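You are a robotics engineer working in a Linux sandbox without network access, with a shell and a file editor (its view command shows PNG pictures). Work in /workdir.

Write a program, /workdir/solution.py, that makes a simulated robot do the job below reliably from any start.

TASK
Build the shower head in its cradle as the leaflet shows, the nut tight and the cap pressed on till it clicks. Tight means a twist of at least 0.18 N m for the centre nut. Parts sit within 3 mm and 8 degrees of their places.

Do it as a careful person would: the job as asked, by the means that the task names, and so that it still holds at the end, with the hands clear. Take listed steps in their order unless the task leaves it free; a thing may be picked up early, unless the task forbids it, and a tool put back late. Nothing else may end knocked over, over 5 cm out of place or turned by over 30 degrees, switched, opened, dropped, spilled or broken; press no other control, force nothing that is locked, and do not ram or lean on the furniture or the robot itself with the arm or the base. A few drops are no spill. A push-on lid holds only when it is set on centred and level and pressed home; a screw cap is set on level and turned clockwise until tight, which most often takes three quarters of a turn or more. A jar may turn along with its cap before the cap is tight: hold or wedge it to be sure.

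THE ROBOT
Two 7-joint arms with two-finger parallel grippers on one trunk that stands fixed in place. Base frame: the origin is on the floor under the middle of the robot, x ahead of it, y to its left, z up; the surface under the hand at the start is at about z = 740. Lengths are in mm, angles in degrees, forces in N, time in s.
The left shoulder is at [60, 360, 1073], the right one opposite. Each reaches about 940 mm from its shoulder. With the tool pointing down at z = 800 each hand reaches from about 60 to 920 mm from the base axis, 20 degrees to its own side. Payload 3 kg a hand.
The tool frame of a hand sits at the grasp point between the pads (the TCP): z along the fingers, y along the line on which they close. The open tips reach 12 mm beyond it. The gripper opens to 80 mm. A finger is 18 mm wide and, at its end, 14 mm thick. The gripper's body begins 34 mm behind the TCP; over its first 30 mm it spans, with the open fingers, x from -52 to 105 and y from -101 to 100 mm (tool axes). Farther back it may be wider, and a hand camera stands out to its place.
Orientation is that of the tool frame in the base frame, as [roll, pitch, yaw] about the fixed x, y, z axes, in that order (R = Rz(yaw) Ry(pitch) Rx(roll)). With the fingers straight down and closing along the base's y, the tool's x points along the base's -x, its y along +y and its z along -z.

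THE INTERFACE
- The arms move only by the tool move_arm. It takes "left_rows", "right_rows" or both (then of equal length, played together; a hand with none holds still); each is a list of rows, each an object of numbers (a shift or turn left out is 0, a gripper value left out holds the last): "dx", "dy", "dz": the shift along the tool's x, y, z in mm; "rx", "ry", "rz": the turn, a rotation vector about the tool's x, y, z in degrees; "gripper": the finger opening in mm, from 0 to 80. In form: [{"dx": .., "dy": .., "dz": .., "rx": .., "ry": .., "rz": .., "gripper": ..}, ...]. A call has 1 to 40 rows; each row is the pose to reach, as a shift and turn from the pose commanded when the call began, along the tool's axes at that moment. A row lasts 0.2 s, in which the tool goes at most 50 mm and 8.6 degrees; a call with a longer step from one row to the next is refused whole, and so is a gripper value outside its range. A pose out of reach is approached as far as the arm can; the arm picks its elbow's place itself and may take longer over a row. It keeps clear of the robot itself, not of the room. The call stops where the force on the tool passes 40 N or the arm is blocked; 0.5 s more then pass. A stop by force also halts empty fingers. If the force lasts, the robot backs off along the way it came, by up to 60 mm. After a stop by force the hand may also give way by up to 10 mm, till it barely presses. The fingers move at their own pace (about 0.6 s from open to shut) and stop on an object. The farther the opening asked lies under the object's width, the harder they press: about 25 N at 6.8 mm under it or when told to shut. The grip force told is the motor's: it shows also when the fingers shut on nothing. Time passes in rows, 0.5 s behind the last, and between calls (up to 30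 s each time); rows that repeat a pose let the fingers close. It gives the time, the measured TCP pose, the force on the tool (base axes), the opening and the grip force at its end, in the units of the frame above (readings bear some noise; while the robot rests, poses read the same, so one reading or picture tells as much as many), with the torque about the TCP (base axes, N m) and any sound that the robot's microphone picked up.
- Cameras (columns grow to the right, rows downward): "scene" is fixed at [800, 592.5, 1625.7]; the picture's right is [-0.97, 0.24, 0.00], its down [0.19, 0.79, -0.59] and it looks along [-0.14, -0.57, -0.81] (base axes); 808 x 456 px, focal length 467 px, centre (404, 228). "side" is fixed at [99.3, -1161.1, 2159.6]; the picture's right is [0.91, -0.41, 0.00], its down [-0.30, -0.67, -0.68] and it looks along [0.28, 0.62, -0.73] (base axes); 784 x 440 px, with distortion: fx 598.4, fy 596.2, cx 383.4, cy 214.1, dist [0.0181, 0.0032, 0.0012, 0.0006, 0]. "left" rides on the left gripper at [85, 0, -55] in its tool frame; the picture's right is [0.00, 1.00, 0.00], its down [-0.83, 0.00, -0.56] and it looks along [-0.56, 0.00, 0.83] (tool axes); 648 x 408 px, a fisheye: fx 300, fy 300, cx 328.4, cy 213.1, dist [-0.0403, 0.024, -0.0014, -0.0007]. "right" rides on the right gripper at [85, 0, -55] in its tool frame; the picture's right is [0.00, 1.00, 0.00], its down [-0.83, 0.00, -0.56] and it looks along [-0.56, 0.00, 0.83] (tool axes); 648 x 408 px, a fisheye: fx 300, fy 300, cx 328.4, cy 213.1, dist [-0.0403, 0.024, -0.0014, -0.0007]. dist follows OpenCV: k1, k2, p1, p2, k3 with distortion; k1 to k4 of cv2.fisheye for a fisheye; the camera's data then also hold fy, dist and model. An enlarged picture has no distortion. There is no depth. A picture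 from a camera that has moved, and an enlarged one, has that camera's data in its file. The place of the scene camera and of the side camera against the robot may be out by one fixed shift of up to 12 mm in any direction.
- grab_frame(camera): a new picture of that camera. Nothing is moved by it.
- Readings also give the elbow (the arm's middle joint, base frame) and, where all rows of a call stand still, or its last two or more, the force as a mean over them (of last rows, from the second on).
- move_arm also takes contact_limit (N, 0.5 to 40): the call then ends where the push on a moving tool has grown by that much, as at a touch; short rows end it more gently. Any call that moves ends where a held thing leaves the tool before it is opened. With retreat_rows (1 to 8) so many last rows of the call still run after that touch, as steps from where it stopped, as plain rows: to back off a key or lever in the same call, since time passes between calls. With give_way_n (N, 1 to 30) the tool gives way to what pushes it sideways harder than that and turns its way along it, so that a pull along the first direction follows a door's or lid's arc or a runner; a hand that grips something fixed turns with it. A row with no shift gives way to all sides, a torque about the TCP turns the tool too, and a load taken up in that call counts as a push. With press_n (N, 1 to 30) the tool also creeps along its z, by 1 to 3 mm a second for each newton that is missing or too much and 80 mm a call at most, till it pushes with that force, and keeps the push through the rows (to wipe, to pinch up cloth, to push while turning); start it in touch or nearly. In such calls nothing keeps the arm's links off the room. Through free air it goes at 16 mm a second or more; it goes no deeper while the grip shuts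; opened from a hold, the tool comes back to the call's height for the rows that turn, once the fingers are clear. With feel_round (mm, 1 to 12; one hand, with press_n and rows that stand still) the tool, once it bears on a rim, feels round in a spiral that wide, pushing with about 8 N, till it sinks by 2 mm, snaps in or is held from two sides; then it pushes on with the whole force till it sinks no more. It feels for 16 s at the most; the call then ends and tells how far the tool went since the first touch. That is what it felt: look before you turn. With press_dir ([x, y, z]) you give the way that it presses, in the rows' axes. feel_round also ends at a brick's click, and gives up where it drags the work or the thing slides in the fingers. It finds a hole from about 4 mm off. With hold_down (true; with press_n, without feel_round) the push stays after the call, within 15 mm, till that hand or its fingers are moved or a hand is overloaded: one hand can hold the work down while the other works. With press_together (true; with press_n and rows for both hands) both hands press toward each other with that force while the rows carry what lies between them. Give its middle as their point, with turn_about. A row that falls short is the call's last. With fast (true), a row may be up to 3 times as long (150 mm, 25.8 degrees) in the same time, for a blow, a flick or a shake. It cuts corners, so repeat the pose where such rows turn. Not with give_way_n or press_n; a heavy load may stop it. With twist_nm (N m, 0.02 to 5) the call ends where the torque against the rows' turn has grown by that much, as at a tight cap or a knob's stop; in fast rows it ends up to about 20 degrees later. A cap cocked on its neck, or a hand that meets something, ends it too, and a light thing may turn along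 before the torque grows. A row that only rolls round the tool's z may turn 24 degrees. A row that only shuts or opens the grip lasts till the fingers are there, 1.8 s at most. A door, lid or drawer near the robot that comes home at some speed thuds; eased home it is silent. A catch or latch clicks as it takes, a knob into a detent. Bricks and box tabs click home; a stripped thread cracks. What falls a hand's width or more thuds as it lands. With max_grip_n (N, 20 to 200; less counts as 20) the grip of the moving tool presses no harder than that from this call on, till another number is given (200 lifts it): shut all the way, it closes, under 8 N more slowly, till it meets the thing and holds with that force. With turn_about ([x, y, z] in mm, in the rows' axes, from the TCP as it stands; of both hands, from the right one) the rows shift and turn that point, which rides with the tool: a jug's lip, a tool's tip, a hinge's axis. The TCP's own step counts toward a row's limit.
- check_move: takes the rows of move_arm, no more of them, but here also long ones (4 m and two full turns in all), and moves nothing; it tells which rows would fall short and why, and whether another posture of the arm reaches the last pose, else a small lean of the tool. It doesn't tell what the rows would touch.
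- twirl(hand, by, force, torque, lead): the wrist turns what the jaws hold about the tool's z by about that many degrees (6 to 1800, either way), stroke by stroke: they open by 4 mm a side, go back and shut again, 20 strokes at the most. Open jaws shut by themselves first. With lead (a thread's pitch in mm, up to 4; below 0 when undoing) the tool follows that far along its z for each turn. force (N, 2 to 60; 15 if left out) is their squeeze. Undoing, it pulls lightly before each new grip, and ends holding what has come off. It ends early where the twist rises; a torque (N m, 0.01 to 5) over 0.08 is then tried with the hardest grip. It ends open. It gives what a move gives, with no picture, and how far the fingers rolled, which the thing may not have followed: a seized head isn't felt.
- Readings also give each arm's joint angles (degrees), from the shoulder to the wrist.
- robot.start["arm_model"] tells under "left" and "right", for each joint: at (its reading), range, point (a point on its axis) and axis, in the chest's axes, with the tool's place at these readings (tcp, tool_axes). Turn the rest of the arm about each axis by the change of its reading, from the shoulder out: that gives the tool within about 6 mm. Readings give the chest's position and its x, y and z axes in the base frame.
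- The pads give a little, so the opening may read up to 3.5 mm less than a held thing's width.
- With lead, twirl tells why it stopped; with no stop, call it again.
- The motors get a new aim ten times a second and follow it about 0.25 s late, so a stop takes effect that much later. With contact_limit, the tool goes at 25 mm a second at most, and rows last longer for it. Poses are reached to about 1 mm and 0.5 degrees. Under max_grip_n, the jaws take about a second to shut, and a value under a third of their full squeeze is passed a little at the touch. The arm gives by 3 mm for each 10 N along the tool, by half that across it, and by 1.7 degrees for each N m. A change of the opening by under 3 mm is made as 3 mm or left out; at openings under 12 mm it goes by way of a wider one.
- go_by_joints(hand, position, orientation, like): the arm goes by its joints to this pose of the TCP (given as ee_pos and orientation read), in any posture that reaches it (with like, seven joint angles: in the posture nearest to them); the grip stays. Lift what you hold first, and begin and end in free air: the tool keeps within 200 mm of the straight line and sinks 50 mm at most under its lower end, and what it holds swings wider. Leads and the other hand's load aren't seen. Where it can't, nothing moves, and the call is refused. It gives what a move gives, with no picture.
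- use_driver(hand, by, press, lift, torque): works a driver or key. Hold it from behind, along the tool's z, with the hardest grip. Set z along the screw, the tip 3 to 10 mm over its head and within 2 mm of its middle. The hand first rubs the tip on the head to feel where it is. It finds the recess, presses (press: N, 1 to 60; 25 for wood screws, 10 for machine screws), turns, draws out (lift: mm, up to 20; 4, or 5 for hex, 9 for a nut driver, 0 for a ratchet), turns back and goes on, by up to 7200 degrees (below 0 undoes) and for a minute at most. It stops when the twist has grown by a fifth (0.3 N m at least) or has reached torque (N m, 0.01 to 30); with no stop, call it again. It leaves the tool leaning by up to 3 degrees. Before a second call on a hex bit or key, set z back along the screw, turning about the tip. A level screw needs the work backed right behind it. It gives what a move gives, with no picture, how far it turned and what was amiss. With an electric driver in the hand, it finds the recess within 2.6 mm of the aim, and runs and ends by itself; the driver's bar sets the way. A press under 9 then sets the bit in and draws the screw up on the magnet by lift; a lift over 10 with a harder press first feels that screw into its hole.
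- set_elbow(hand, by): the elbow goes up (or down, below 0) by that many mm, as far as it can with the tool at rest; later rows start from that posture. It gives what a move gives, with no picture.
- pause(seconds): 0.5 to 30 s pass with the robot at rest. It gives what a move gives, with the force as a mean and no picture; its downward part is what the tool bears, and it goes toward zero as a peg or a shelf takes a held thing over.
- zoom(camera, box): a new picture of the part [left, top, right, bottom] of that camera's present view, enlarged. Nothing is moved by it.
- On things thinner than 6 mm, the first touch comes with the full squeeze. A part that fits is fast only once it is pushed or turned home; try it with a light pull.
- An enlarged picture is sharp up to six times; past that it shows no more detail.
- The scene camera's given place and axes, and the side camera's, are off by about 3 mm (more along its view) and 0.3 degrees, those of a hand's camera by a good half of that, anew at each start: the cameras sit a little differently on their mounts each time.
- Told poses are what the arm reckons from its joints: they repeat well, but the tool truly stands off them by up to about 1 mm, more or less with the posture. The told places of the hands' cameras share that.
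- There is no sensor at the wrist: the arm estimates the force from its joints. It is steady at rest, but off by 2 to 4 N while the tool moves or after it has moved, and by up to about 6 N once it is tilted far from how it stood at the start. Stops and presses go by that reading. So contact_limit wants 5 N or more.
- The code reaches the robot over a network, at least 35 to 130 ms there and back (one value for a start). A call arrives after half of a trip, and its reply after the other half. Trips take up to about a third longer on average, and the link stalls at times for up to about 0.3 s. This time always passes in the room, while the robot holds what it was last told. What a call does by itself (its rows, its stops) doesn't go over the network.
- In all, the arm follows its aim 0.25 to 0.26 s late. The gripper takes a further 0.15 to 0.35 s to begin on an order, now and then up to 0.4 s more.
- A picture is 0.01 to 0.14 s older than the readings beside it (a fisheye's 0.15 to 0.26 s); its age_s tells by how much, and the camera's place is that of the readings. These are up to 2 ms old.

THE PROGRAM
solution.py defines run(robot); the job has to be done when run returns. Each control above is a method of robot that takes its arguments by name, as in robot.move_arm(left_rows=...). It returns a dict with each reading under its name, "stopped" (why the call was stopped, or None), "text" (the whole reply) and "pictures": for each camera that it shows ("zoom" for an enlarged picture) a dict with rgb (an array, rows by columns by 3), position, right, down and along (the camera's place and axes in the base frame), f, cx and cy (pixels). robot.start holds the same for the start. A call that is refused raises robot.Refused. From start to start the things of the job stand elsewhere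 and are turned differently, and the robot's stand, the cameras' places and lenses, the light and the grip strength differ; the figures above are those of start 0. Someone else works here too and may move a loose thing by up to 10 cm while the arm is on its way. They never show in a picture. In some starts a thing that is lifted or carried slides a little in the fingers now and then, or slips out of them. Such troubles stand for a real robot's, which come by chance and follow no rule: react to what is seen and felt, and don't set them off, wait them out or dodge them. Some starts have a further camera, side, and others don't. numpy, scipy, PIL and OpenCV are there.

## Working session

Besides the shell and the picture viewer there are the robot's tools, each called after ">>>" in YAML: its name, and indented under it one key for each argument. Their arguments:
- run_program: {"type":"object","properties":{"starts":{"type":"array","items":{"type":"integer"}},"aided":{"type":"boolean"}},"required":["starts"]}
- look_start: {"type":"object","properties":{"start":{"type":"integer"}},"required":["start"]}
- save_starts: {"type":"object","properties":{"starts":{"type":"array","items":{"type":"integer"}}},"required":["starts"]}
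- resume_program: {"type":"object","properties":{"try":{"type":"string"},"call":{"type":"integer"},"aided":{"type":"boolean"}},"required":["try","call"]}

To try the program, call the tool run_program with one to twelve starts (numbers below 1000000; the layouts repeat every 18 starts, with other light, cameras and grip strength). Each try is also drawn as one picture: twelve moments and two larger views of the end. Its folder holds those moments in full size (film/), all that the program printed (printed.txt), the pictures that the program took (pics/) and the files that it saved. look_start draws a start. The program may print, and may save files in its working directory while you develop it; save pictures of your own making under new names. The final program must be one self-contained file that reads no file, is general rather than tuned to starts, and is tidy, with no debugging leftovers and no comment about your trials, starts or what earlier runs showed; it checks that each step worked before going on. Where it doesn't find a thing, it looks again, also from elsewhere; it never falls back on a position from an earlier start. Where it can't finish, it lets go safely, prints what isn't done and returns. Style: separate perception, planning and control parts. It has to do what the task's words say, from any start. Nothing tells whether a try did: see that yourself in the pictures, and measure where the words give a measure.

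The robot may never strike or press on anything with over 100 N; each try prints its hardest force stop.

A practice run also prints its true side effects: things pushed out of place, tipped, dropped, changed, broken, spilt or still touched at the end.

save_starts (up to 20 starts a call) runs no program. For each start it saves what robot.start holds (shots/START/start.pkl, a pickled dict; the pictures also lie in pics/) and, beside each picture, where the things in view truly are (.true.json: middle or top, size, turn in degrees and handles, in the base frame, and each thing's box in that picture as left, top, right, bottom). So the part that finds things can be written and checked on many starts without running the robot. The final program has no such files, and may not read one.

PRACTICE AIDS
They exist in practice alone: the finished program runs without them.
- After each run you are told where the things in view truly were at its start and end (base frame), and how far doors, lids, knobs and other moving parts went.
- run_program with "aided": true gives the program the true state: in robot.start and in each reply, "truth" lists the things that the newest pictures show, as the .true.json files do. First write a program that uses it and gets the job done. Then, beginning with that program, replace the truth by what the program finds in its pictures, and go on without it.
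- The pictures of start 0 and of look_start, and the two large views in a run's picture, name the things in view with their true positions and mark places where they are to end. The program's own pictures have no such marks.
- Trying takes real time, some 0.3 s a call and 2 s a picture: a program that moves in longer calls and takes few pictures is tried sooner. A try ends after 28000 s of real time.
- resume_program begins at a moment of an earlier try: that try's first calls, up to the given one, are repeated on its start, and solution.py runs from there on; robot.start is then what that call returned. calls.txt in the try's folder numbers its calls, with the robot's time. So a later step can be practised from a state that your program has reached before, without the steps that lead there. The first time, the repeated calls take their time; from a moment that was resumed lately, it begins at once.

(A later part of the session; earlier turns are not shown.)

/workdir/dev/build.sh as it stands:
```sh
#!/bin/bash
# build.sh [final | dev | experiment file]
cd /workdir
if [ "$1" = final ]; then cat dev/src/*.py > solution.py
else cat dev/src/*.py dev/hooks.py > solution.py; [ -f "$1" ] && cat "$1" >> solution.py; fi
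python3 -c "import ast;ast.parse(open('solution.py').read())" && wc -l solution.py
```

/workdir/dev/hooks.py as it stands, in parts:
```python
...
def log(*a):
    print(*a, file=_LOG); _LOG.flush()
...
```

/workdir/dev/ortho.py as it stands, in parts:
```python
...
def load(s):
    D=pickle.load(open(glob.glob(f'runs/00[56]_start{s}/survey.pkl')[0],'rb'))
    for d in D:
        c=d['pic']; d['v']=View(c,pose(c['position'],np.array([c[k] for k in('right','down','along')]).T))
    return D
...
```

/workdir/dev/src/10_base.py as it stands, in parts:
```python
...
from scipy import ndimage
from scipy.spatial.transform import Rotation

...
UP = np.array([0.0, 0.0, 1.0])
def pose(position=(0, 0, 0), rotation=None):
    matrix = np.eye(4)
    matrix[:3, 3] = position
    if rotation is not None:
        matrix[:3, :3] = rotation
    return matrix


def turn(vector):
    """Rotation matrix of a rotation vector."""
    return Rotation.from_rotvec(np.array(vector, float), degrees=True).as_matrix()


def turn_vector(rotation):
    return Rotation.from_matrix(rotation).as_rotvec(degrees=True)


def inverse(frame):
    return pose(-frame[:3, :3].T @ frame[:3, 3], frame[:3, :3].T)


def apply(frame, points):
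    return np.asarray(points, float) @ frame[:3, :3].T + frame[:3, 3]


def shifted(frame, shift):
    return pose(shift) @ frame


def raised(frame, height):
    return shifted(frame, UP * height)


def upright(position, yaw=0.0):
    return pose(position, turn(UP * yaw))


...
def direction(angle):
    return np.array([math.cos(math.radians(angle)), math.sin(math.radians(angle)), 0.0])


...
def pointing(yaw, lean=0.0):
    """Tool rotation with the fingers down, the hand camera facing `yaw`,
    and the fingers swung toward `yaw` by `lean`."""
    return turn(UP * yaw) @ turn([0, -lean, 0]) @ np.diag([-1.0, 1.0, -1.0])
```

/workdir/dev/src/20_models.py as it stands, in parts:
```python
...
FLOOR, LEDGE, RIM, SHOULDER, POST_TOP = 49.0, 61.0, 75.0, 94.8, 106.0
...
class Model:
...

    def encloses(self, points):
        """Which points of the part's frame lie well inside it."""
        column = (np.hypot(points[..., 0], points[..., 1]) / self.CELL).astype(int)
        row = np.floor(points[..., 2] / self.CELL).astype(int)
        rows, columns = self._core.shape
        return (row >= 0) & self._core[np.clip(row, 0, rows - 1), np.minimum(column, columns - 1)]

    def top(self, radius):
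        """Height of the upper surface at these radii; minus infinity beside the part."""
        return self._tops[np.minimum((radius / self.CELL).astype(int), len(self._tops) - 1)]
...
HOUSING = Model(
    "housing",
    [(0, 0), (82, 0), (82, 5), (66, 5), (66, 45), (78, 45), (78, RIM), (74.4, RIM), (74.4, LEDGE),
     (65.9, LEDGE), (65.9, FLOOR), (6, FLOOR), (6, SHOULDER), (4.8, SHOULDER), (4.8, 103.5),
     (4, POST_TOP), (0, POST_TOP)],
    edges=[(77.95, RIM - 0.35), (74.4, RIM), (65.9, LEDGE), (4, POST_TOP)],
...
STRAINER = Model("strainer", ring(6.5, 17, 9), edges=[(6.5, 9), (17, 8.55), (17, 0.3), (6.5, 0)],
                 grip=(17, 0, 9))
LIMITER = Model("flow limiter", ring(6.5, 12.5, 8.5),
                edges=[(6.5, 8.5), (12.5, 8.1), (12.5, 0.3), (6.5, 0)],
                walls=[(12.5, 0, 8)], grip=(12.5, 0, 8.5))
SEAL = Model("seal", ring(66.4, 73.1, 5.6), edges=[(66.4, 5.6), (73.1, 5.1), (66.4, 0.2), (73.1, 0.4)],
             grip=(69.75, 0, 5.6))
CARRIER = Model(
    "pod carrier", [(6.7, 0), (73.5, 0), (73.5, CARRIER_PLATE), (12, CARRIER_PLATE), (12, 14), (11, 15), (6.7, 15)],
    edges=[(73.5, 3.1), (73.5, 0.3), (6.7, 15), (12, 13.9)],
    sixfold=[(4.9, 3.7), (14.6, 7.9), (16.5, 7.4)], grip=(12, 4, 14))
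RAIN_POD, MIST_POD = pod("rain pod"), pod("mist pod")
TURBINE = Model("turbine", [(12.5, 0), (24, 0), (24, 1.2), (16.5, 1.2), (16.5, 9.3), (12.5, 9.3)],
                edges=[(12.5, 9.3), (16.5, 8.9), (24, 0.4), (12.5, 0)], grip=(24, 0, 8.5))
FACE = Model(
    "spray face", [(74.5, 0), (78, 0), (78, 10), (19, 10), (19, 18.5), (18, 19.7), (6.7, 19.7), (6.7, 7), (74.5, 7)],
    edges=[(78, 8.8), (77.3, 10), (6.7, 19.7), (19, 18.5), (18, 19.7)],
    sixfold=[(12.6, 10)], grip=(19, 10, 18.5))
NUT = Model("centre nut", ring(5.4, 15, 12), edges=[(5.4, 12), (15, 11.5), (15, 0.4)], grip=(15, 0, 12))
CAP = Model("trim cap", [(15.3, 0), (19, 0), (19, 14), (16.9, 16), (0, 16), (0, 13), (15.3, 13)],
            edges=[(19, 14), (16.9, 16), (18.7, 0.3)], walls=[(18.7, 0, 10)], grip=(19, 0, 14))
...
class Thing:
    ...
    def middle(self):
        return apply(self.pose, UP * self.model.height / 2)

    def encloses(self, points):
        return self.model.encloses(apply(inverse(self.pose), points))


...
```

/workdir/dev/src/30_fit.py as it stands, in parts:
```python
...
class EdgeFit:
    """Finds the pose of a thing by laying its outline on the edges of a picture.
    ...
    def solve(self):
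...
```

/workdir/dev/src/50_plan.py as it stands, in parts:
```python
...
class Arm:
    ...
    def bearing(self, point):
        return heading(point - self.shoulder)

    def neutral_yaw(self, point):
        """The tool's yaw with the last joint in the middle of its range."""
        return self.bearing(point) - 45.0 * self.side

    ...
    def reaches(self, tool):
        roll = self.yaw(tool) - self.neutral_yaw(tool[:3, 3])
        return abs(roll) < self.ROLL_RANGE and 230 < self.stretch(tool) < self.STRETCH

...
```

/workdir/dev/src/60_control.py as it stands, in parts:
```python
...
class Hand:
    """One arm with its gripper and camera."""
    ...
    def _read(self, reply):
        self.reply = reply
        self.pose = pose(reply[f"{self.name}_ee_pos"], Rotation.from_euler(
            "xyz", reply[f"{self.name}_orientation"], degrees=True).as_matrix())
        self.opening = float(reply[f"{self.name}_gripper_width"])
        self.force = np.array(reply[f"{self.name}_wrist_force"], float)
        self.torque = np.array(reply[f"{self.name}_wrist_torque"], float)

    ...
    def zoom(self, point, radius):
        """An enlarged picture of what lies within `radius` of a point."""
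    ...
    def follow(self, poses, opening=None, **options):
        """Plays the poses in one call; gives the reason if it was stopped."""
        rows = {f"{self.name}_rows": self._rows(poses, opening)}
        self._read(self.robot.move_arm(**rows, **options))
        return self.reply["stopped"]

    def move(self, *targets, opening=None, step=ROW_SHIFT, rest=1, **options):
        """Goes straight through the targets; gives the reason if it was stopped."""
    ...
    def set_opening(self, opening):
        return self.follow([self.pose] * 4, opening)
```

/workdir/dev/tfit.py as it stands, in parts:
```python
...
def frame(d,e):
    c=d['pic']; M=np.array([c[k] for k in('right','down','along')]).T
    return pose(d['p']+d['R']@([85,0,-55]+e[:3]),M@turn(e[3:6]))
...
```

```bash
cd /workdir; cat > dev/src/35_calib.py <<'E'


def calibrate(mount, sightings):
    """Corrects the told camera mount from sightings of the housing.

    A sighting is the tool's pose and the housing's pose in the camera's frame.
    Gives the mount, the housing's pose and the worst mismatch that is left.
    """
    marks = np.outer([RIM - 10, POST_TOP], UP)

    def corrected(values):
        return mount @ pose(values[:3], turn(values[3:6]))

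    def mismatch(values):
        return np.concatenate([apply(tool @ corrected(values) @ seen, marks) - (values[6:] + marks)
                               for tool, seen in sightings]).ravel()

    def residuals(values):
        return np.concatenate([mismatch(values) / 0.3, values[:3] / 4.0, values[3:6] / 0.2])

    tool, seen = sightings[0]
    values = least_squares(residuals, [*np.zeros(6), *(tool @ mount @ seen)[:3, 3]], loss="soft_l1").x
    return corrected(values), pose(values[6:]), np.abs(mismatch(values)).max()
E
sed -i 's/^from scipy.spatial.transform import Rotation/from scipy.optimize import least_squares\nfrom scipy.spatial.transform import Rotation/' dev/src/10_base.py
cat > dev/src/55_grasp.py <<'E'


def box_points(x, y, z, spacing):
    """Points on the faces of a box."""
    axes = [np.linspace(low, high, math.ceil((high - low) / spacing) + 1) for low, high in (x, y, z)]
    points = np.stack(np.meshgrid(*axes, indexing="ij"), axis=-1)
    on_face = np.ones(points.shape[:3], bool)
    on_face[1:-1, 1:-1, 1:-1] = False
    return points[on_face]


HAND_BODY = np.vstack([
    box_points((-30, 30), (-102, 102), (-110, -34), 8),     # palm
    box_points((-52, -28), (-18, 18), (-82, -42), 8),       # cable box
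    box_points((74, 116), (-17, 17), (-86, -46), 8),        # camera
    box_points((30, 74), (-6, 6), (-96, -70), 8),           # camera strut
    box_points((-55, 55), (-90, 90), (-230, -110), 20)])    # wrist


def finger_points(closed, opened):
    """Points of both fingers on their way between two openings."""
    one = np.vstack([box_points((-9, 9), (closed / 2, opened / 2 + 14), (-8, 12), 3),
                     box_points((-10, 10), (closed / 2 + 6, opened / 2 + 21), (-17, -8), 4),
                     box_points((-11, 11), (closed / 2 + 12, opened / 2 + 28), (-34, -17), 4)])
    return np.vstack([one, one * [1, -1, 1]])


class Terrain:
    """Heights of all that stands on the table, on a millimetre grid."""
    CORNER, SHAPE = np.array([150, -760]), (1150, 1520)
    MARGINS = (1, 2, 4, 7, 12)

    def __init__(self, table):
        self.table = table
        self.heights = np.full(self.SHAPE, -1000.0, np.float32)
        self._widened = {}

    def window(self, centre, radius):
        """The cells round a point, and their places."""
        low = np.clip(np.floor(centre[:2] - radius - self.CORNER), 0, self.SHAPE).astype(int)
        high = np.clip(np.ceil(centre[:2] + radius - self.CORNER) + 1, 0, self.SHAPE).astype(int)
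        places = np.moveaxis(np.mgrid[low[0]:high[0], low[1]:high[1]], 0, -1) + self.CORNER
        return self.heights[low[0]:high[0], low[1]:high[1]], places

    def add(self, thing):
        cells, places = self.window(thing.pose[:3, 3], thing.model.radius + 2)
        cells[:] = np.maximum(cells, thing.top(places))

    def clearance(self, points):
        """The widest margin by which a set of points (the last axes) clears everything."""
        cell = np.clip(np.round(points[..., :2]).astype(int) - self.CORNER, 0, np.subtract(self.SHAPE, 1))
        clear = np.zeros(points.shape[:-2])
        for margin in self.MARGINS:
            if margin not in self._widened:
                disc = cv2.getStructuringElement(cv2.MORPH_ELLIPSE, (2 * margin + 1,) * 2)
                self._widened[margin] = cv2.dilate(self.heights, disc)
            gap = points[..., 2] - self._widened[margin][cell[..., 0], cell[..., 1]]
            clear[gap.min(axis=-1) > min(0.5 * margin, 1.5)] = margin
        return clear
E
python3 - <<'E'
import re
p='/workdir/dev/src/20_models.py'; s=open(p).read()
s=s.replace('''    def encloses(self, points):
        return self.model.encloses(apply(inverse(self.pose), points))
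''','''    def encloses(self, points):
        return self.model.encloses(apply(inverse(self.pose), points))

    def top(self, places):
        """Height of the upper surface over horizontal places."""
        offsets = places - self.middle[:2]
        slope = offsets @ self.pose[:2, 2] / self.pose[2, 2]
        return self.pose[2, 3] - slope + self.model.top(np.linalg.norm(offsets, axis=-1))
''')
open(p,'w').write(s)
E
cat > dev/e2.py <<'E'
NAMES={'white strainer':STRAINER,'flow limiter':LIMITER,'rubber seal':SEAL,'pod carrier':CARRIER,'rain pod':RAIN_POD,'mist pod':MIST_POD,'pulse turbine':TURBINE,'spray face':FACE,'centre nut':NUT,'trim cap':CAP,'shower housing':HOUSING}
TIP={STRAINER:3,LIMITER:2.5,SEAL:2.6,CARRIER:5.5,RAIN_POD:11.5,MIST_POD:11.5,TURBINE:3.5,FACE:11.5,NUT:2.5,CAP:4}
def local_grasp(model,yaw,lean,side=1):
    R=pointing(0,lean); c,s=math.cos(math.radians(lean)),abs(math.sin(math.radians(lean)))
    tip=max(TIP[model]-(9*c-4*s)*s/c, model.grip[1]+1.2)
    p=np.array([0,side*model.grip[0] if model is SEAL else 0,tip+4*c+9*s])
    return upright([0,0,0],yaw)@pose(p-8*R[:,2],R)
def width(m): return 6.7 if m is SEAL else 2*m.grip[0]
def viewpoint(hand,point,yaw,lean,dist):
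    R=pointing(yaw,lean); return pose(point-R@apply(hand.mount,[0,0,dist]),R)
def locate(hand,thing,spread,blockers=(),axes=np.eye(3)):
    v=hand.zoom(thing.middle,thing.model.radius*1.1+2.5*max(spread[:3])+(10 if thing.model is HOUSING else 0))
    return EdgeFit(v,thing,spread,[hand.gripper,*blockers],axes).solve()
def park(h): h.move(pose([400,h.arm.side*400,1020],pointing(0)))
def cal(h,housing):
    c=housing.pose[:3,3]+RIM*UP; n=h.arm.neutral_yaw(c); b=h.arm.bearing(c)-90*h.arm.side; S=[]
    s=h.arm.side
    for yaw,lean,d in((n+80*s,0,260),(n+100*s,0,190),(n,0,190),(b,20,205),(b,-22,175),(n-100*s,0,190)):
        T=viewpoint(h,c,yaw,lean,d)
        if not h.arm.reaches(T): log('skip',yaw,lean); continue
        h.move(T,rest=2); f=locate(h,housing,[5,5,5,.3,.3,0])
        S.append((h.pose,inverse(h.pose@h.mount)@f.pose))
    m0=h.mount; h.mount,P,w=calibrate(h.mount,S); log('CAL',h.name,(inverse(m0)@h.mount)[:3,3],turn_vector((inverse(m0)@h.mount)[:3,:3]),P[:3,3],w)
    return P
def tr(robot,hand,name):
    robot.grab_frame(camera='scene')
    log('   TRUTH',[(t['name'],t['centre'],t['foot_top_z'],t['tilt'],t['yaw']) for t in robot.truth if t['name'] in name])
def shot(hand,point,r,name):
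    v=hand.zoom(point,r); cv2.imwrite(name+'.jpg',cv2.rotate((255*(v.rgb[...,::-1]/255.)**.7).astype(np.uint8),cv2.ROTATE_180))
def experiment(robot):
    L,R=Hand(robot,'left'),Hand(robot,'right')
    things=[Thing(NAMES[t['name']],upright([*t['centre'][:2],740 if 'housing' in t['name'] else t['foot_top_z'][0]],t['yaw']+90)) for t in robot.start['truth']]
    housing=[t for t in things if t.model is HOUSING][0]; housing.pose=pose(housing.pose[:3,3]); H={}
    park(L); H['right']=cal(R,housing); R.move(raised(R.pose,50)); park(R); H['left']=cal(L,housing); L.move(raised(L.pose,50)); park(L)
    steps=[(STRAINER,FLOOR,0,0),(LIMITER,FLOOR+9,0,0),(SEAL,LEDGE,0,0),(CARRIER,66.6,0,0)]+[(RAIN_POD,70.1,46,a) for a in(60,180,300)]+[(MIST_POD,70.1,46,a) for a in(0,120,240)]+[(TURBINE,70.1,0,0),(FACE,RIM,0,0),(NUT,94.8,0,0),(CAP,95,0,0)]
    done=[]; cur=None
    for k,(m,z,r,a) in enumerate(steps):
        th=[t for t in things if t.model is m and t not in done][0]; log('=====',k,m.name)
        h=L if th.pose[1,3]>0 else R
        if cur is not None and cur is not h: park(cur)
        cur=h; housing.pose=H[h.name]; seat=shifted(housing.pose,r*direction(a)+z*UP)
        T=Terrain(740)
        for t in things:
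            if t is not th: T.add(t)
        w=width(m); op=w+(10 if m not in(CARRIER,) else 7); pts=np.vstack([HAND_BODY,finger_points(w,op)]); best=None
        for lean in(0,8,15):
            for yaw in range(0,360,10):
                g=th.pose@local_grasp(m,yaw,lean,-1)
                if not h.arm.reaches(g) or not h.arm.reaches(raised(g,100)): continue
                c=T.clearance(apply(g,pts))
                if c<2: continue
                cost=lean+abs(h.arm.yaw(g)-h.arm.bearing(g[:3,3]))*.05+20/c
                if best is None or cost<best[0]: best=(cost,yaw,lean,c)
        log('plan',best); loc=local_grasp(m,best[1],best[2],-1); g=th.pose@loc; big=m.radius>50
        h.move(pose([*g[:2,3],950],g[:3,:3]),opening=80)
        h.move(raised(g,95 if big else 60),rest=2)
        th.pose=locate(h,th,[2,2,2,1,1,3] if big else [2,2,.7,.2,.2,0],[t for t in things if t is not th]).pose
        g=th.pose@loc
        h.move(raised(g,22),opening=op,rest=3); h.move(g,step=5,contact_limit=10)
        held=Thing(m,inverse(h.pose)@th.pose)
        h.follow([h.pose]*2,opening=0,max_grip_n=20 if m is not NUT else 40); h.follow([h.pose]*2)
        h.move(raised(h.pose,15),step=5,rest=0); h.move(pose([*h.pose[:2,3],930],h.pose[:3,:3]))
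        def inhand():
            f=locate(h,Thing(m,h.pose@held.pose),[1.5,1,1.5,2,3,3 if big else 0],[housing,*done],h.pose[:3,:3]); new=inverse(h.pose)@f.pose
            log('   inhand',new[:3,3],'change',new[:3,3]-held.pose[:3,3],turn_vector(new[:3,:3]@held.pose[:3,:3].T)); held.pose=new
        inhand(); best=None
        T=Terrain(740)
        for t in [housing,*done]: T.add(t)
        pts=np.vstack([HAND_BODY,finger_points(w,w+4)])
        for yaw in range(0,360,60 if m.sixfold else 5):
            for up in np.arange(0,20,1.):
                g=raised(seat,up)@upright([0,0,0],yaw)@inverse(held.pose)
                if not h.arm.reaches(g): break
                c=T.clearance(apply(g,pts))
                if c>=1:
                    cost=up+abs(h.arm.yaw(g)-h.arm.bearing(g[:3,3]))*.02+1/c
                    if best is None or cost<best[0]: best=(cost,yaw,up,c)
                    break
        log('place',best); seat=seat@upright([0,0,0],best[1])
        top=POST_TOP+6-z if r==0 else 28
        g=raised(seat,top)@inverse(held.pose)
        h.move(pose([*g[:2,3],930],g[:3,:3])); h.move(g,rest=2)
        inhand(); f=locate(h,housing,[1,1,1,.1,.1,0],[Thing(m,h.pose@held.pose),*done])
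        g=raised(seat,top)@inverse(held.pose); h.move(g); log('   err',(h.pose@held.pose)[:3,3]-raised(seat,top)[:3,3])
        shot(h,raised(seat,top-10)[:3,3],m.radius+25,'s%02da'%k)
        h.move(raised(seat,best[2]-(3 if best[2]==0 else 0))@inverse(held.pose),step=3,contact_limit=7)
        log('   ended at',(h.pose@held.pose)[:3,3]-seat[:3,3])
        shot(h,(h.pose@held.pose)[:3,3],m.radius+25,'s%02db'%k)
        if m is NUT:
            h._read(robot.twirl(hand=h.name,by=1080,force=20,torque=.3,lead=1.0))
        else: h.set_opening(h.opening+5)
        h.move(raised(h.pose,20),step=8,rest=0)
        if m is CAP:
            h.set_opening(0); h.move(raised(h.pose,-25),step=2,contact_limit=30); h.move(raised(h.pose,30))
        h.move(viewpoint(h,housing.pose[:3,3]+RIM*UP,h.arm.yaw(h.pose),0,190),opening=80,rest=2)
        th.pose=locate(h,Thing(m,seat),[1,1,3,2,2,2 if m.sixfold else 0],[housing,*done]).pose; done.append(th); log('   final',th.pose[:3,3]-seat[:3,3])
        shot(h,housing.pose[:3,3]+RIM*UP,90,'s%02dc'%k); tr(robot,h,(m.name,'white '+m.name,'rubber '+m.name,'pulse '+m.name))
        h.move(raised(h.pose,35))
E
dev/build.sh dev/e2.py; python3 - <<'E'
import pickle
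s=pickle.load(open('/workdir/shots/0/start.pkl','rb')); print(s.keys())
E
```

```text
770 solution.py
dict_keys(['stopped', 'text', 't', 'left_ee_pos', 'left_orientation', 'left_wrist_force', 'left_wrist_torque', 'left_gripper_width', 'left_grasp_force', 'left_joint angles', 'left_elbow', 'right_ee_pos', 'right_orientation', 'right_wrist_force', 'right_wrist_torque', 'right_gripper_width', 'right_grasp_force', 'right_joint angles', 'right_elbow', 'chest position', 'chest axes', 'pictures', 'arm_model'])
```

>>> run_program:
  starts: [0]
  aided: true

```text
start 0: the program crashed; ended at 278 s after 233 calls; force stops 0; side effects: none; picture: runs/008_start0/film.png
truly, at the start (base frame, mm): white strainer middle [442.0, -160.0, 744.0], turned -35.0 degrees; flow limiter middle [535.0, -279.0, 744.0], turned 124.0 degrees; rubber seal middle [585.0, 195.0, 753.0], turned -90.0 degrees; pod carrier middle [769.0, 183.0, 757.0], turned 177.0 degrees; rain pod middle [633.0, -140.0, 750.0], turned -41.0 degrees; mist pod middle [695.0, -151.0, 750.0], turned 25.0 degrees; rain pod middle [529.0, -50.0, 750.0], turned -95.0 degrees; mist pod middle [799.0, -56.0, 750.0], turned -168.0 degrees; rain pod middle [534.0, -179.0, 750.0], turned -86.0 degrees; mist pod middle [854.0, -237.0, 750.0], turned -92.0 degrees; pulse turbine middle [500.0, -365.0, 745.0], turned -149.0 degrees; spray face middle [710.0, -369.0, 750.0], turned 166.0 degrees; centre nut middle [481.0, 69.0, 746.0], turned -39.0 degrees; trim cap middle [734.0, 359.0, 748.0], turned -24.0 degrees; shower housing middle [650.0, 0.0, 796.0], turned -90.0 degrees
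truly, at the end (base frame, mm): white strainer middle [650.0, 0.0, 793.0], turned -30.0 degrees; flow limiter middle [650.0, 1.0, 802.0], turned 140.0 degrees; rubber seal middle [579.0, 181.0, 753.0], turned -90.0 degrees; pod carrier middle [649.0, 0.0, 814.0], turned 149.0 degrees; rain pod middle [648.0, 39.0, 823.0], turned 65.0 degrees; mist pod middle [683.0, -3.0, 825.0], turned -20.0 degrees; rain pod middle [603.0, 1.0, 820.0], turned -88.0 degrees; mist pod middle [799.0, -56.0, 750.0], turned -168.0 degrees; rain pod middle [672.0, -40.0, 820.0], turned -83.0 degrees; mist pod middle [854.0, -237.0, 750.0], turned -92.0 degrees; pulse turbine middle [500.0, -365.0, 745.0], turned -149.0 degrees; spray face middle [710.0, -369.0, 750.0], turned 166.0 degrees; centre nut middle [481.0, 69.0, 746.0], turned -39.0 degrees; trim cap middle [734.0, 359.0, 748.0], turned -24.0 degrees; shower housing middle [650.0, 0.0, 796.0], turned -90.0 degrees; leaflet middle [1000.0, 8.0, 873.0], turned -89.0 degrees
Traceback (most recent call last):
  File "solution.py", line 670, in run
    (globals().get('experiment') or _main)(p)
    ~~~~~~~~~~~~~~~~~~~~~~~~~~~~~~~~~~~~~~^^^
  File "solution.py", line 726, in experiment
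    log('plan',best); loc=local_grasp(m,best[1],best[2],-1); g=th.pose@loc; big=m.radius>50
                                        ~~~~^^^
TypeError: 'NoneType' object is not subscriptable
```

```bash
cd /workdir; cut -c1-250 runs/008_start0/log.txt | sed -n 1,150p
```

```text
#1 t=1.8 L  n=6 g=  -> [399.4, 399.5, 1019.6] [-179.9, 0.0, -180.0] F[1.0, -0.1, 1.7] T[-0.02, 0.0, 0.11] w=80.0 gf=0.1 
#2 t=4.3 R  n=9 g=  -> [588.9, 3.8, 975.1] [179.9, -0.1, 176.2] F[-1.2, 0.2, -0.8] T[-0.22, -0.38, 0.08] w=80.0 gf=0.0 
   fit0 #3 housing [648.2    0.66 739.83] tilt 0.2 yaw 0.0 sup 0.96 n 418 (moved [-1.8   0.66 -0.17])
#4 t=6.2 R  n=5 g=  -> [630.1, 8.7, 917.9] [-179.7, 0.0, 156.5] F[-0.4, 0.3, -1.3] T[-0.28, -0.26, -0.1] w=80.0 gf=0.1 
   fit1 #5 housing [649.28   1.21 740.15] tilt 0.1 yaw 0.0 sup 0.95 n 418 (moved [-0.72  1.21  0.15])
#6 t=10.1 R  n=15 g=  -> [644.1, -21.2, 918.3] [-179.7, 0.1, -103.5] F[-1.4, 0.9, -0.9] T[-0.33, -0.45, -0.26] w=80.0 gf=0.0 
   fit2 #7 housing [647.61  -3.42 740.31] tilt 0.2 yaw -0.0 sup 0.92 n 418 (moved [-2.39 -3.42  0.31])
#8 t=12.7 R  n=9 g=  -> [686.1, -58.7, 912.1] [-179.9, 20.3, -58.7] F[-1.7, 0.8, -1.3] T[-0.37, -0.19, -0.1] w=80.0 gf=0.1 
   fit3 #9 housing [649.83  -4.24 739.52] tilt 0.2 yaw -0.0 sup 0.95 n 401 (moved [-0.17 -4.24 -0.48])
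#10 t=15.2 R  n=8 g=  -> [638.5, 18.4, 903.8] [179.7, -21.9, -58.5] F[-1.1, -1.7, -0.6] T[-0.08, -0.31, 0.08] w=80.0 gf=0.0 
   fit4 #11 housing [649.59  -3.88 741.1 ] tilt 0.2 yaw -0.0 sup 0.88 n 418 (moved [-0.41 -3.88  1.1 ])
#12 t=18.1 R  n=10 g=  -> [671.5, -1.3, 918.0] [-180.0, -0.3, -3.4] F[-1.0, 0.2, -0.1] T[-0.25, -0.31, -0.01] w=80.0 gf=0.1 
   fit5 #13 housing [652.16  -3.47 740.43] tilt 0.1 yaw -0.0 sup 0.94 n 418 (moved [ 2.16 -3.47  0.43])
CAL right [-1.78  0.91  1.64] [-0.14  0.   -0.05] [650.36  -1.46 739.67] 0.44021333812660357
#14 t=19.6 R  n=3 g=  -> [671.6, -0.9, 967.8] [-180.0, -0.3, -3.5] F[-0.5, 0.5, -1.0] T[-0.28, -0.22, -0.22] w=80.0 gf=0.0 
#15 t=24.2 R  n=20 g=  -> [435.2, -347.3, 1013.8] [-180.0, 0.3, -157.1] F[-0.3, 2.1, -2.2] T[-0.46, -0.26, -0.29] w=80.0 gf=0.0 
#16 t=25.6 R  n=4 g=  -> [400.5, -400.8, 1020.6] [-179.6, -0.3, -179.9] F[-0.4, 1.0, -0.3] T[-0.23, -0.31, -0.07] w=80.0 gf=0.0 
#17 t=28.6 L  n=12 g=  -> [590.1, -2.8, 974.9] [179.9, 0.0, -176.3] F[0.3, -1.3, 0.6] T[0.08, -0.08, 0.16] w=80.0 gf=0.1 
   fit6 #18 housing [652.81  -1.78 735.17] tilt 0.0 yaw 0.0 sup 0.93 n 418 (moved [ 2.81 -1.78 -4.83])
#19 t=30.4 L  n=5 g=  -> [630.4, -7.4, 916.8] [179.9, 0.2, -156.5] F[1.9, 1.1, 0.8] T[-0.12, 0.17, 0.08] w=80.0 gf=0.1 
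   fit7 #20 housing [652.9   -0.39 735.56] tilt 0.1 yaw -0.0 sup 0.91 n 418 (moved [ 2.9  -0.39 -4.44])
#21 t=34.3 L  n=15 g=  -> [646.3, 20.9, 916.8] [-180.0, 0.1, 103.5] F[-0.4, -0.9, 0.8] T[0.09, -0.18, 0.22] w=80.0 gf=0.0 
   fit8 #22 housing [649.6   -3.73 735.34] tilt 0.1 yaw 0.0 sup 0.89 n 418 (moved [-0.4  -3.73 -4.66])
#23 t=37.0 L  n=9 g=  -> [685.3, 56.7, 913.0] [180.0, 20.4, 58.9] F[-0.5, -2.2, 0.8] T[0.21, -0.16, 0.13] w=80.0 gf=0.0 
   fit9 #24 housing [646.43  -3.91 736.6 ] tilt 0.1 yaw 0.0 sup 0.92 n 398 (moved [-3.57 -3.91 -3.4 ])
#25 t=39.5 L  n=8 g=  -> [639.3, -19.1, 902.8] [-179.9, -22.2, 58.5] F[1.8, 2.4, 1.3] T[-0.19, 0.13, 0.11] w=80.0 gf=0.1 
   fit10 #26 housing [648.52  -0.87 734.83] tilt 0.2 yaw -0.0 sup 0.89 n 418 (moved [-1.48 -0.87 -5.17])
#27 t=42.3 L  n=10 g=  -> [670.6, -0.2, 917.5] [179.9, 0.2, 3.3] F[0.3, -1.3, 0.5] T[0.12, 0.2, 0.2] w=80.0 gf=0.1 
   fit11 #28 housing [646.54  -0.29 735.33] tilt 0.1 yaw 0.0 sup 0.90 n 418 (moved [-3.46 -0.29 -4.67])
CAL left [ 0.69  0.07 -5.56] [-0.03  0.1  -0.03] [649.65  -0.74 740.09] 0.2952191661021981
#29 t=43.8 L  n=3 g=  -> [670.6, -0.1, 967.0] [179.9, 0.2, 3.4] F[1.1, -0.4, 2.2] T[0.04, -0.03, 0.01] w=80.0 gf=0.1 
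#30 t=48.4 L  n=20 g=  -> [434.4, 347.1, 1013.0] [179.8, 0.1, 157.2] F[1.4, 0.0, 1.0] T[0.09, 0.04, 0.03] w=80.0 gf=0.0 
#31 t=49.8 L  n=4 g=  -> [400.1, 400.3, 1020.4] [-179.8, 0.3, -179.9] F[1.7, -0.6, 1.1] T[0.16, 0.07, 0.16] w=80.0 gf=0.1 
===== 0 strainer
plan (np.float64(1.7981244000275904), 330, 0, array(12.))
#32 t=52.0 R  n=7 g=80.0  -> [441.4, -159.1, 950.9] [179.9, 0.0, -155.1] F[-0.2, -0.5, -1.4] T[-0.16, -0.31, -0.13] w=80.0 gf=0.0 
#33 t=53.9 R  n=6 g=  -> [442.2, -160.6, 815.0] [179.9, 0.0, -155.1] F[-0.2, -0.4, -1.4] T[-0.06, -0.21, -0.11] w=80.0 gf=0.0 
   fit12 #34 strainer [ 441.54 -161.04  740.2 ] tilt 0.0 yaw 55.0 sup 0.86 n 156 (moved [-0.46 -1.04  0.2 ])
#35 t=55.5 R  n=4 g=44.0  -> [441.2, -161.1, 776.7] [180.0, -0.1, -154.6] F[-1.1, -0.2, -2.3] T[-0.16, -0.28, -0.05] w=44.0 gf=0.0 
#36 t=57.3 R  n=6 g= {'contact_limit': 10} -> [441.9, -160.8, 755.7] [-180.0, -0.1, -155.1] F[-0.3, -0.8, -0.5] T[-0.34, -0.34, -0.02] w=44.0 gf=0.1 
#37 t=58.7 R  n=2 g=0.0 {'max_grip_n': 20} -> [441.9, -160.9, 755.7] [-180.0, -0.1, -155.1] F[-0.2, -0.8, -0.5] T[-0.33, -0.34, -0.02] w=32.9 gf=19.1 
#38 t=59.7 R  n=2 g=  -> [442.0, -160.9, 755.7] [-180.0, -0.1, -155.1] F[-0.3, -0.8, -0.5] T[-0.34, -0.34, -0.02] w=32.9 gf=19.8 
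#39 t=60.9 R  n=3 g=  -> [442.3, -160.6, 770.1] [-180.0, -0.1, -155.1] F[0.7, -0.7, -1.7] T[-0.15, -0.23, -0.16] w=32.9 gf=19.4 
#40 t=62.8 R  n=5 g=  -> [441.6, -160.5, 930.5] [-179.9, 0.2, -155.1] F[-0.8, -0.2, -2.7] T[-0.14, -0.05, -0.18] w=32.9 gf=19.3 
   fit13 #41 strainer [ 441.7  -160.51  914.84] tilt 0.5 yaw 55.0 sup 0.90 n 123 (moved [ 0.38  0.21 -0.16])
   inhand [-0.03 -0.03 15.66] change [-0.43  0.04  0.16] [-0.06 -0.23 -0.  ]
place (np.float64(9.027459426166079), 60, np.float64(8.0), array(1.))
#42 t=65.6 R  n=7 g=  -> [650.8, -2.1, 929.1] [180.0, -0.2, -150.0] F[-1.1, -0.1, -1.6] T[-0.38, -0.37, -0.07] w=32.9 gf=19.7 
#43 t=67.0 R  n=4 g=  -> [650.4, -2.0, 867.7] [179.9, -0.6, -150.1] F[-0.4, -1.5, -0.7] T[-0.22, -0.34, 0.03] w=32.9 gf=19.2 
   fit14 #44 strainer [650.19  -2.09 852.09] tilt 0.3 yaw 60.0 sup 0.95 n 123 (moved [-0.1  -0.02  0.05])
   inhand [ 0.07  0.   15.61] change [ 0.09  0.03 -0.05] [ 0.01 -0.05  0.  ]
   fit15 #45 housing [650.05  -1.37 739.79] tilt 0.1 yaw 0.0 sup 0.89 n 293 (moved [-0.3   0.09  0.12])
#46 t=68.5 R  n=2 g=  -> [650.5, -1.1, 867.5] [-179.7, -0.2, -150.1] F[-0.1, -1.3, -1.3] T[-0.2, -0.3, 0.03] w=32.9 gf=19.6 
   err [0.08 0.23 0.22]
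#48 t=73.2 R  n=20 g= {'contact_limit': 7} -> [650.2, -1.4, 811.9] [-180.0, -0.6, -150.1] F[-1.3, -0.2, -1.1] T[-0.27, -0.47, 0.21] w=32.9 gf=19.6 
   ended at [-0.36 -0.05  7.62]
#50 t=75.3 R  n=4 g=37.9  -> [650.2, -1.4, 811.9] [-180.0, -0.6, -150.1] F[-1.3, -0.2, -1.0] T[-0.28, -0.46, 0.21] w=37.8 gf=0.0 
#51 t=76.5 R  n=3 g=  -> [650.6, -1.5, 832.1] [-180.0, -0.6, -150.1] F[-0.3, -1.5, -2.0] T[-0.16, -0.35, -0.15] w=37.8 gf=0.1 
#52 t=77.9 R  n=4 g=80.0  -> [627.1, -11.3, 917.6] [179.9, -0.1, -150.1] F[-1.2, -0.2, -1.4] T[-0.2, -0.3, -0.16] w=80.0 gf=0.2 
   fit16 #53 strainer [648.89  -1.1  788.99] tilt 0.3 yaw 60.0 sup 0.90 n 120 (moved [-1.47  0.36  0.32])
   final [-1.47  0.36  0.32]
   TRUTH [('white strainer', [649.0, 0.0, 793.0], [789.0, 798.0], 0, -30.0)]
#56 t=79.3 R  n=2 g=  -> [627.4, -11.5, 952.2] [179.9, -0.1, -150.1] F[-0.2, -1.7, -1.0] T[0.0, -0.27, -0.1] w=80.0 gf=0.2 
===== 1 flow limiter
plan (np.float64(1.8832853426337135), 160, 0, array(12.))
#57 t=81.6 R  n=8 g=80.0  -> [534.1, -278.9, 950.8] [179.9, 0.3, -166.2] F[-0.5, 0.3, -2.0] T[-0.12, -0.15, -0.15] w=80.0 gf=0.2 
#58 t=83.4 R  n=6 g=  -> [534.8, -279.3, 814.1] [-179.9, -0.1, -166.2] F[-1.1, 0.4, -1.8] T[-0.29, -0.25, 0.06] w=80.0 gf=0.1 
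   fit17 #59 flow limiter [ 534.43 -280.09  740.32] tilt 0.0 yaw -146.0 sup 0.89 n 151 (moved [-0.57 -1.09  0.32])
#60 t=85.0 R  n=4 g=35.0  -> [534.9, -279.8, 777.0] [-179.7, 0.1, -165.7] F[-0.5, -0.3, -0.6] T[-0.34, -0.22, -0.02] w=35.3 gf=0.1 
#61 t=86.8 R  n=6 g= {'contact_limit': 10} -> [534.2, -280.0, 754.6] [179.8, 0.2, -166.1] F[-1.8, -0.2, -0.7] T[-0.26, -0.41, 0.0] w=35.3 gf=0.1 
#62 t=88.5 R  n=2 g=0.0 {'max_grip_n': 20} -> [534.4, -280.2, 754.6] [179.6, -0.3, -166.2] F[-2.2, -0.2, -0.9] T[-0.32, -0.51, -0.04] w=23.6 gf=19.7 
#63 t=89.4 R  n=2 g=  -> [534.4, -280.2, 754.6] [179.6, -0.3, -166.2] F[-2.3, -0.2, -0.9] T[-0.32, -0.51, -0.04] w=23.6 gf=19.8 
#64 t=90.7 R  n=3 g=  -> [534.7, -280.3, 769.2] [179.6, -0.2, -166.2] F[-0.8, 0.5, -1.8] T[-0.44, -0.35, -0.14] w=23.6 gf=19.2 
#65 t=92.3 R  n=5 g=  -> [533.9, -279.4, 930.2] [179.5, -0.3, -166.1] F[-1.6, 0.6, -1.7] T[-0.19, -0.32, -0.2] w=23.6 gf=19.3 
   fit18 #66 flow limiter [ 533.6  -279.38  916.42] tilt 0.5 yaw -146.0 sup 0.90 n 100 (moved [-0.39  0.07  0.5 ])
   inhand [ 0.22 -0.03 13.78] change [ 0.37  0.16 -0.49] [-0.16 -0.44 -0.  ]
place (np.float64(2.0273993133654837), 230, np.float64(1.0), array(1.))
#67 t=95.6 R  n=8 g=  -> [650.3, -2.2, 930.9] [-179.9, 0.1, -150.1] F[-0.4, -0.2, -1.2] T[-0.2, -0.37, -0.27] w=23.6 gf=19.8 
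#68 t=97.7 R  n=4 g=  -> [650.9, -1.2, 864.5] [-179.8, -0.5, -150.1] F[-0.8, 0.6, -1.0] T[-0.32, -0.23, -0.03] w=23.6 gf=19.4 
   fit19 #69 flow limiter [650.55  -1.45 850.72] tilt 0.3 yaw -130.0 sup 0.90 n 99 (moved [-0.1  -0.01  0.  ])
   inhand [ 0.31  0.01 13.78] change [ 0.09  0.04 -0.  ] [-0.17  0.03 -0.  ]
   fit20 #70 housing [650.    -1.48 739.86] tilt 0.1 yaw 0.0 sup 0.88 n 299 (moved [-0.36 -0.01  0.18])
#71 t=99.2 R  n=2 g=  -> [650.9, -1.2, 865.5] [-179.8, -0.5, -150.1] F[-0.7, 0.0, -1.3] T[-0.26, -0.2, -0.06] w=23.6 gf=19.3 
   err [0.19 0.01 0.05]
#73 t=103.7 R  n=19 g= {'contact_limit': 7} -> [650.6, -1.3, 813.2] [-179.8, 0.2, -150.1] F[-1.2, -0.5, -1.8] T[-0.37, -0.36, 0.02] w=23.6 gf=19.6 
   ended at [ 0.03 -0.    1.74]
#75 t=105.5 R  n=4 g=28.6  -> [650.7, -1.3, 813.0] [-179.8, 0.2, -150.1] F[-0.9, 0.0, -1.1] T[-0.42, -0.3, 0.02] w=28.5 gf=0.0 
#76 t=106.7 R  n=3 g=  -> [650.5, -0.7, 832.4] [-179.8, 0.2, -150.1] F[-0.7, -0.4, -2.0] T[-0.35, -0.2, -0.09] w=28.5 gf=0.0 
#77 t=108.1 R  n=4 g=80.0  -> [628.8, -12.3, 917.8] [179.8, -0.1, -150.2] F[-0.8, -1.3, -0.7] T[0.0, -0.4, -0.2] w=80.0 gf=0.1 
   fit21 #78 flow limiter [649.93  -1.55 798.13] tilt 0.7 yaw -130.0 sup 0.96 n 114 (moved [-0.43 -0.09  0.46])
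   final [-0.43 -0.09  0.46]
   TRUTH [('flow limiter', [651.0, 0.0, 802.0], [798.0, 806.0], 0, 139.0)]
#81 t=109.5 R  n=2 g=  -> [629.2, -12.6, 953.3] [179.8, 0.0, -150.2] F[-1.9, 0.5, -0.7] T[-0.26, -0.56, -0.16] w=80.0 gf=0.0 
===== 2 seal
#82 t=112.6 R  n=12 g=  -> [399.5, -400.0, 1021.3] [-180.0, 0.4, -179.7] F[-1.1, -0.1, -0.8] T[-0.15, -0.23, 0.01] w=80.0 gf=0.1 
plan (np.float64(1.9025585981981932), 340, 0, array(12.))
#83 t=115.1 L  n=9 g=80.0  -> [560.1, 129.0, 948.3] [179.8, -0.5, 159.6] F[0.2, -0.6, 0.8] T[0.07, -0.03, 0.32] w=80.0 gf=0.1 
#84 t=116.5 L  n=4 g=  -> [561.2, 129.5, 859.5] [-179.8, 0.3, 160.2] F[1.0, 0.3, 2.6] T[-0.03, 0.03, 0.19] w=80.0 gf=0.1 
   fit22 #85 seal [584.77 194.42 750.76] tilt 0.2 yaw -0.0 sup 0.96 n 337 (moved [-0.23 -0.58  0.76])
#86 t=118.4 L  n=5 g=16.7  -> [560.5, 128.8, 787.1] [179.9, 0.1, 159.7] F[0.8, -0.1, 2.2] T[-0.02, 0.07, 0.22] w=17.1 gf=0.1 
#87 t=120.2 L  n=6 g= {'contact_limit': 10} -> [560.7, 128.5, 765.2] [179.7, 0.0, 160.1] F[0.5, -0.1, 2.6] T[0.01, -0.01, 0.18] w=17.1 gf=0.0 
#88 t=121.8 L  n=2 g=0.0 {'max_grip_n': 20} -> [561.2, 128.6, 765.0] [179.7, 0.0, 160.1] F[0.4, 0.5, 2.0] T[-0.05, -0.04, 0.08] w=6.2 gf=23.3 
#89 t=122.7 L  n=2 g=  -> [561.2, 128.6, 765.1] [179.7, 0.0, 160.1] F[0.3, 0.5, 2.1] T[-0.04, -0.06, 0.08] w=6.2 gf=23.1 
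#90 t=123.9 L  n=3 g=  -> [561.4, 128.4, 780.2] [179.7, 0.0, 160.0] F[0.7, 0.9, -0.6] T[-0.06, 0.02, 0.05] w=6.2 gf=22.8 
#91 t=125.3 L  n=5 g=  -> [561.0, 129.2, 913.6] [179.8, -0.1, 160.1] F[1.5, -0.5, 1.6] T[0.2, 0.01, 0.08] w=0.0 gf=0.1 stopped in row 4 (left hand): the held thing left the tool; the commanded pose is now the measured one
   fit23 #92 seal [586.09 195.07 899.73] tilt 4.0 yaw 0.1 sup 0.11 n 192 (moved [ 1.05 -0.04  0.69])
   inhand [-1.19 70.42 14.12] change [-1.    0.33 -0.69] [-1.75 -3.57 -0.09]
place (np.float64(12.04579801306963), 345, np.float64(11.0), array(1.))
#93 t=127.7 L  n=6 g=  -> [609.1, -58.4, 929.9] [-178.4, -3.7, 145.0] F[1.3, -0.3, 0.1] T[-0.02, -0.01, 0.0] w=0.0 gf=0.1 
#94 t=129.1 L  n=4 g=  -> [609.8, -57.7, 868.3] [-178.4, -3.7, 145.0] F[1.3, -0.5, 0.8] T[0.09, 0.14, 0.05] w=0.0 gf=0.1 
   fit24 #95 seal [646.61  -0.08 849.26] tilt 3.4 yaw -15.0 sup 0.35 n 212 (moved [-3.46  0.36 -2.91])
   inhand [ 1.66 68.82 17.27] change [ 2.85 -1.6   3.15] [ 0.46 -3.51  0.18]
   fit25 #96 housing [649.59  -0.43 740.25] tilt 0.1 yaw -0.0 sup 0.91 n 347 (moved [-0.06  0.31  0.16])
#97 t=130.7 L  n=2 g=  -> [613.6, -59.5, 870.7] [-178.8, -6.8, 145.0] F[0.4, 0.0, 0.9] T[-0.12, -0.04, 0.19] w=0.0 gf=0.1 
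   err [ 0.04 -0.48  0.24]
#99 t=134.4 L  n=15 g= {'contact_limit': 7} -> [613.7, -58.9, 830.4] [-178.6, -7.3, 145.0] F[0.9, 0.1, 2.4] T[-0.15, -0.04, 0.19] w=0.0 gf=0.1 
   ended at [-0.05  0.18 10.73]
#101 t=136.1 L  n=4 g=5.0  -> [613.7, -58.9, 830.4] [-178.6, -7.3, 145.0] F[1.0, 0.3, 2.3] T[-0.16, -0.04, 0.19] w=4.0 gf=0.1 
#102 t=137.3 L  n=3 g=  -> [613.5, -58.9, 849.9] [-178.6, -7.3, 145.0] F[1.8, -1.4, -1.4] T[0.26, 0.12, 0.06] w=4.0 gf=0.0 
#103 t=138.9 L  n=5 g=80.0  -> [634.9, 9.2, 913.0] [180.0, 0.1, 145.1] F[0.8, 0.3, 1.6] T[0.0, 0.03, 0.06] w=80.0 gf=0.0 
   fit26 #104 seal [649.24  -1.33 799.38] tilt 1.8 yaw -15.0 sup 0.46 n 296 (moved [-0.41 -0.59 -1.71])
   final [-0.41 -0.59 -1.71]
   TRUTH [('rubber seal', [579.0, 181.0, 753.0], [750.0, 756.0], 0, -90.0)]
#107 t=140.4 L  n=2 g=  -> [634.5, 9.1, 947.5] [180.0, 0.0, 145.0] F[0.9, 0.5, 1.2] T[0.03, -0.04, 0.15] w=80.0 gf=0.1 
===== 3 pod carrier
plan (np.float64(1.718003387985227), 80, 0, array(12.))
#108 t=142.5 L  n=6 g=80.0  -> [769.0, 184.4, 950.9] [-180.0, 0.1, 167.2] F[-0.2, 1.7, 0.1] T[-0.08, -0.13, 0.05] w=80.0 gf=0.1 
#109 t=143.9 L  n=4 g=  -> [768.5, 182.1, 862.6] [179.9, 0.1, 167.2] F[1.4, 0.0, 1.7] T[0.08, 0.11, 0.07] w=80.0 gf=0.0 
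   fit27 #110 pod carrier [768.72 181.53 750.36] tilt 0.2 yaw -93.1 sup 0.97 n 805 (moved [-0.28 -1.47  0.36])
#111 t=145.8 L  n=5 g=31.0  -> [768.6, 181.2, 789.5] [179.7, -0.1, 166.7] F[1.6, 0.3, 1.8] T[-0.13, 0.18, 0.21] w=31.9 gf=0.0 
#112 t=147.8 L  n=6 g= {'contact_limit': 10} -> [769.6, 181.7, 771.2] [179.8, -0.1, 166.7] F[0.3, -0.1, 3.2] T[0.1, -0.06, 0.09] w=31.9 gf=0.1 stopped in row 6 (left hand): the force on the tool changed by as much as was asked; the commanded pose now
#113 t=149.2 L  n=2 g=0.0 {'max_grip_n': 20} -> [769.6, 181.6, 771.2] [179.8, -0.1, 166.7] F[0.3, -0.4, 2.9] T[0.15, -0.07, 0.05] w=22.9 gf=19.6 
#114 t=150.2 L  n=2 g=  -> [769.6, 181.7, 771.2] [179.8, -0.1, 166.7] F[0.3, -0.1, 2.9] T[0.13, -0.1, 0.05] w=22.9 gf=19.0 
#115 t=151.4 L  n=3 g=  -> [769.2, 181.9, 786.5] [179.8, 0.0, 166.7] F[-0.2, -0.3, -1.2] T[0.02, 0.11, 0.21] w=22.9 gf=19.4 
#116 t=153.0 L  n=5 g=  -> [769.4, 182.0, 929.3] [179.8, -0.1, 166.8] F[1.6, 0.8, 0.2] T[-0.2, 0.06, 0.13] w=22.9 gf=19.5 
   fit28 #117 pod carrier [768.78 181.9  908.99] tilt 0.2 yaw -93.1 sup 0.83 n 580 (moved [0.26 0.07 0.53])
   inhand [ 0.55 -0.31 20.31] change [-0.23  0.13 -0.53] [-0.01  0.14  0.09]
place (np.float64(0.4234544814740524), 240, np.float64(0.0), array(4.))
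#118 t=155.1 L  n=6 g=  -> [649.7, -1.1, 930.4] [180.0, 0.2, 139.9] F[1.5, -0.2, 1.4] T[0.1, 0.11, 0.36] w=22.9 gf=19.5 
#119 t=156.5 L  n=4 g=  -> [650.5, -0.1, 872.1] [180.0, -0.1, 139.5] F[0.1, 1.5, 1.0] T[-0.16, -0.03, 0.32] w=22.9 gf=19.1 
   fit29 #120 pod carrier [649.83   0.03 851.8 ] tilt 0.1 yaw -120.4 sup 0.81 n 581 (moved [-0.02 -0.01  0.01])
   inhand [ 0.56 -0.33 20.3 ] change [ 0.01 -0.02 -0.01] [ 0.01 -0.03 -0.01]
   fit30 #121 housing [649.47  -0.72 739.45] tilt 0.0 yaw -0.0 sup 0.92 n 60 (moved [-0.18  0.03 -0.63])
#122 t=157.9 L  n=2 g=  -> [650.5, -0.9, 871.8] [-180.0, -0.1, 140.0] F[0.8, 1.7, 0.9] T[-0.17, 0.03, 0.24] w=22.9 gf=19.3 
   err [ 0.18 -0.03 -0.59]
#124 t=162.2 L  n=17 g= {'contact_limit': 7} -> [651.1, -0.9, 827.6] [-180.0, -0.1, 140.0] F[2.3, 1.0, 2.8] T[-0.04, 0.2, 0.33] w=22.9 gf=19.2 stopped in row 17 (left hand): the force on the tool changed by as much as was asked; the commanded pose no
   ended at [ 0.78 -0.03  0.61]
#126 t=164.1 L  n=4 g=27.9  -> [651.1, -0.9, 827.6] [-180.0, -0.1, 140.0] F[2.6, 0.7, 2.3] T[-0.04, 0.24, 0.33] w=27.9 gf=0.0 
#127 t=165.3 L  n=3 g=  -> [650.9, -1.0, 847.6] [-180.0, -0.1, 140.0] F[0.9, 0.7, -2.1] T[-0.03, 0.09, 0.02] w=27.9 gf=0.1 
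#128 t=166.7 L  n=4 g=80.0  -> [636.1, 11.0, 912.6] [179.9, 0.1, 140.1] F[1.2, -0.1, 2.5] T[-0.13, 0.12, -0.02] w=79.7 gf=0.1 
```

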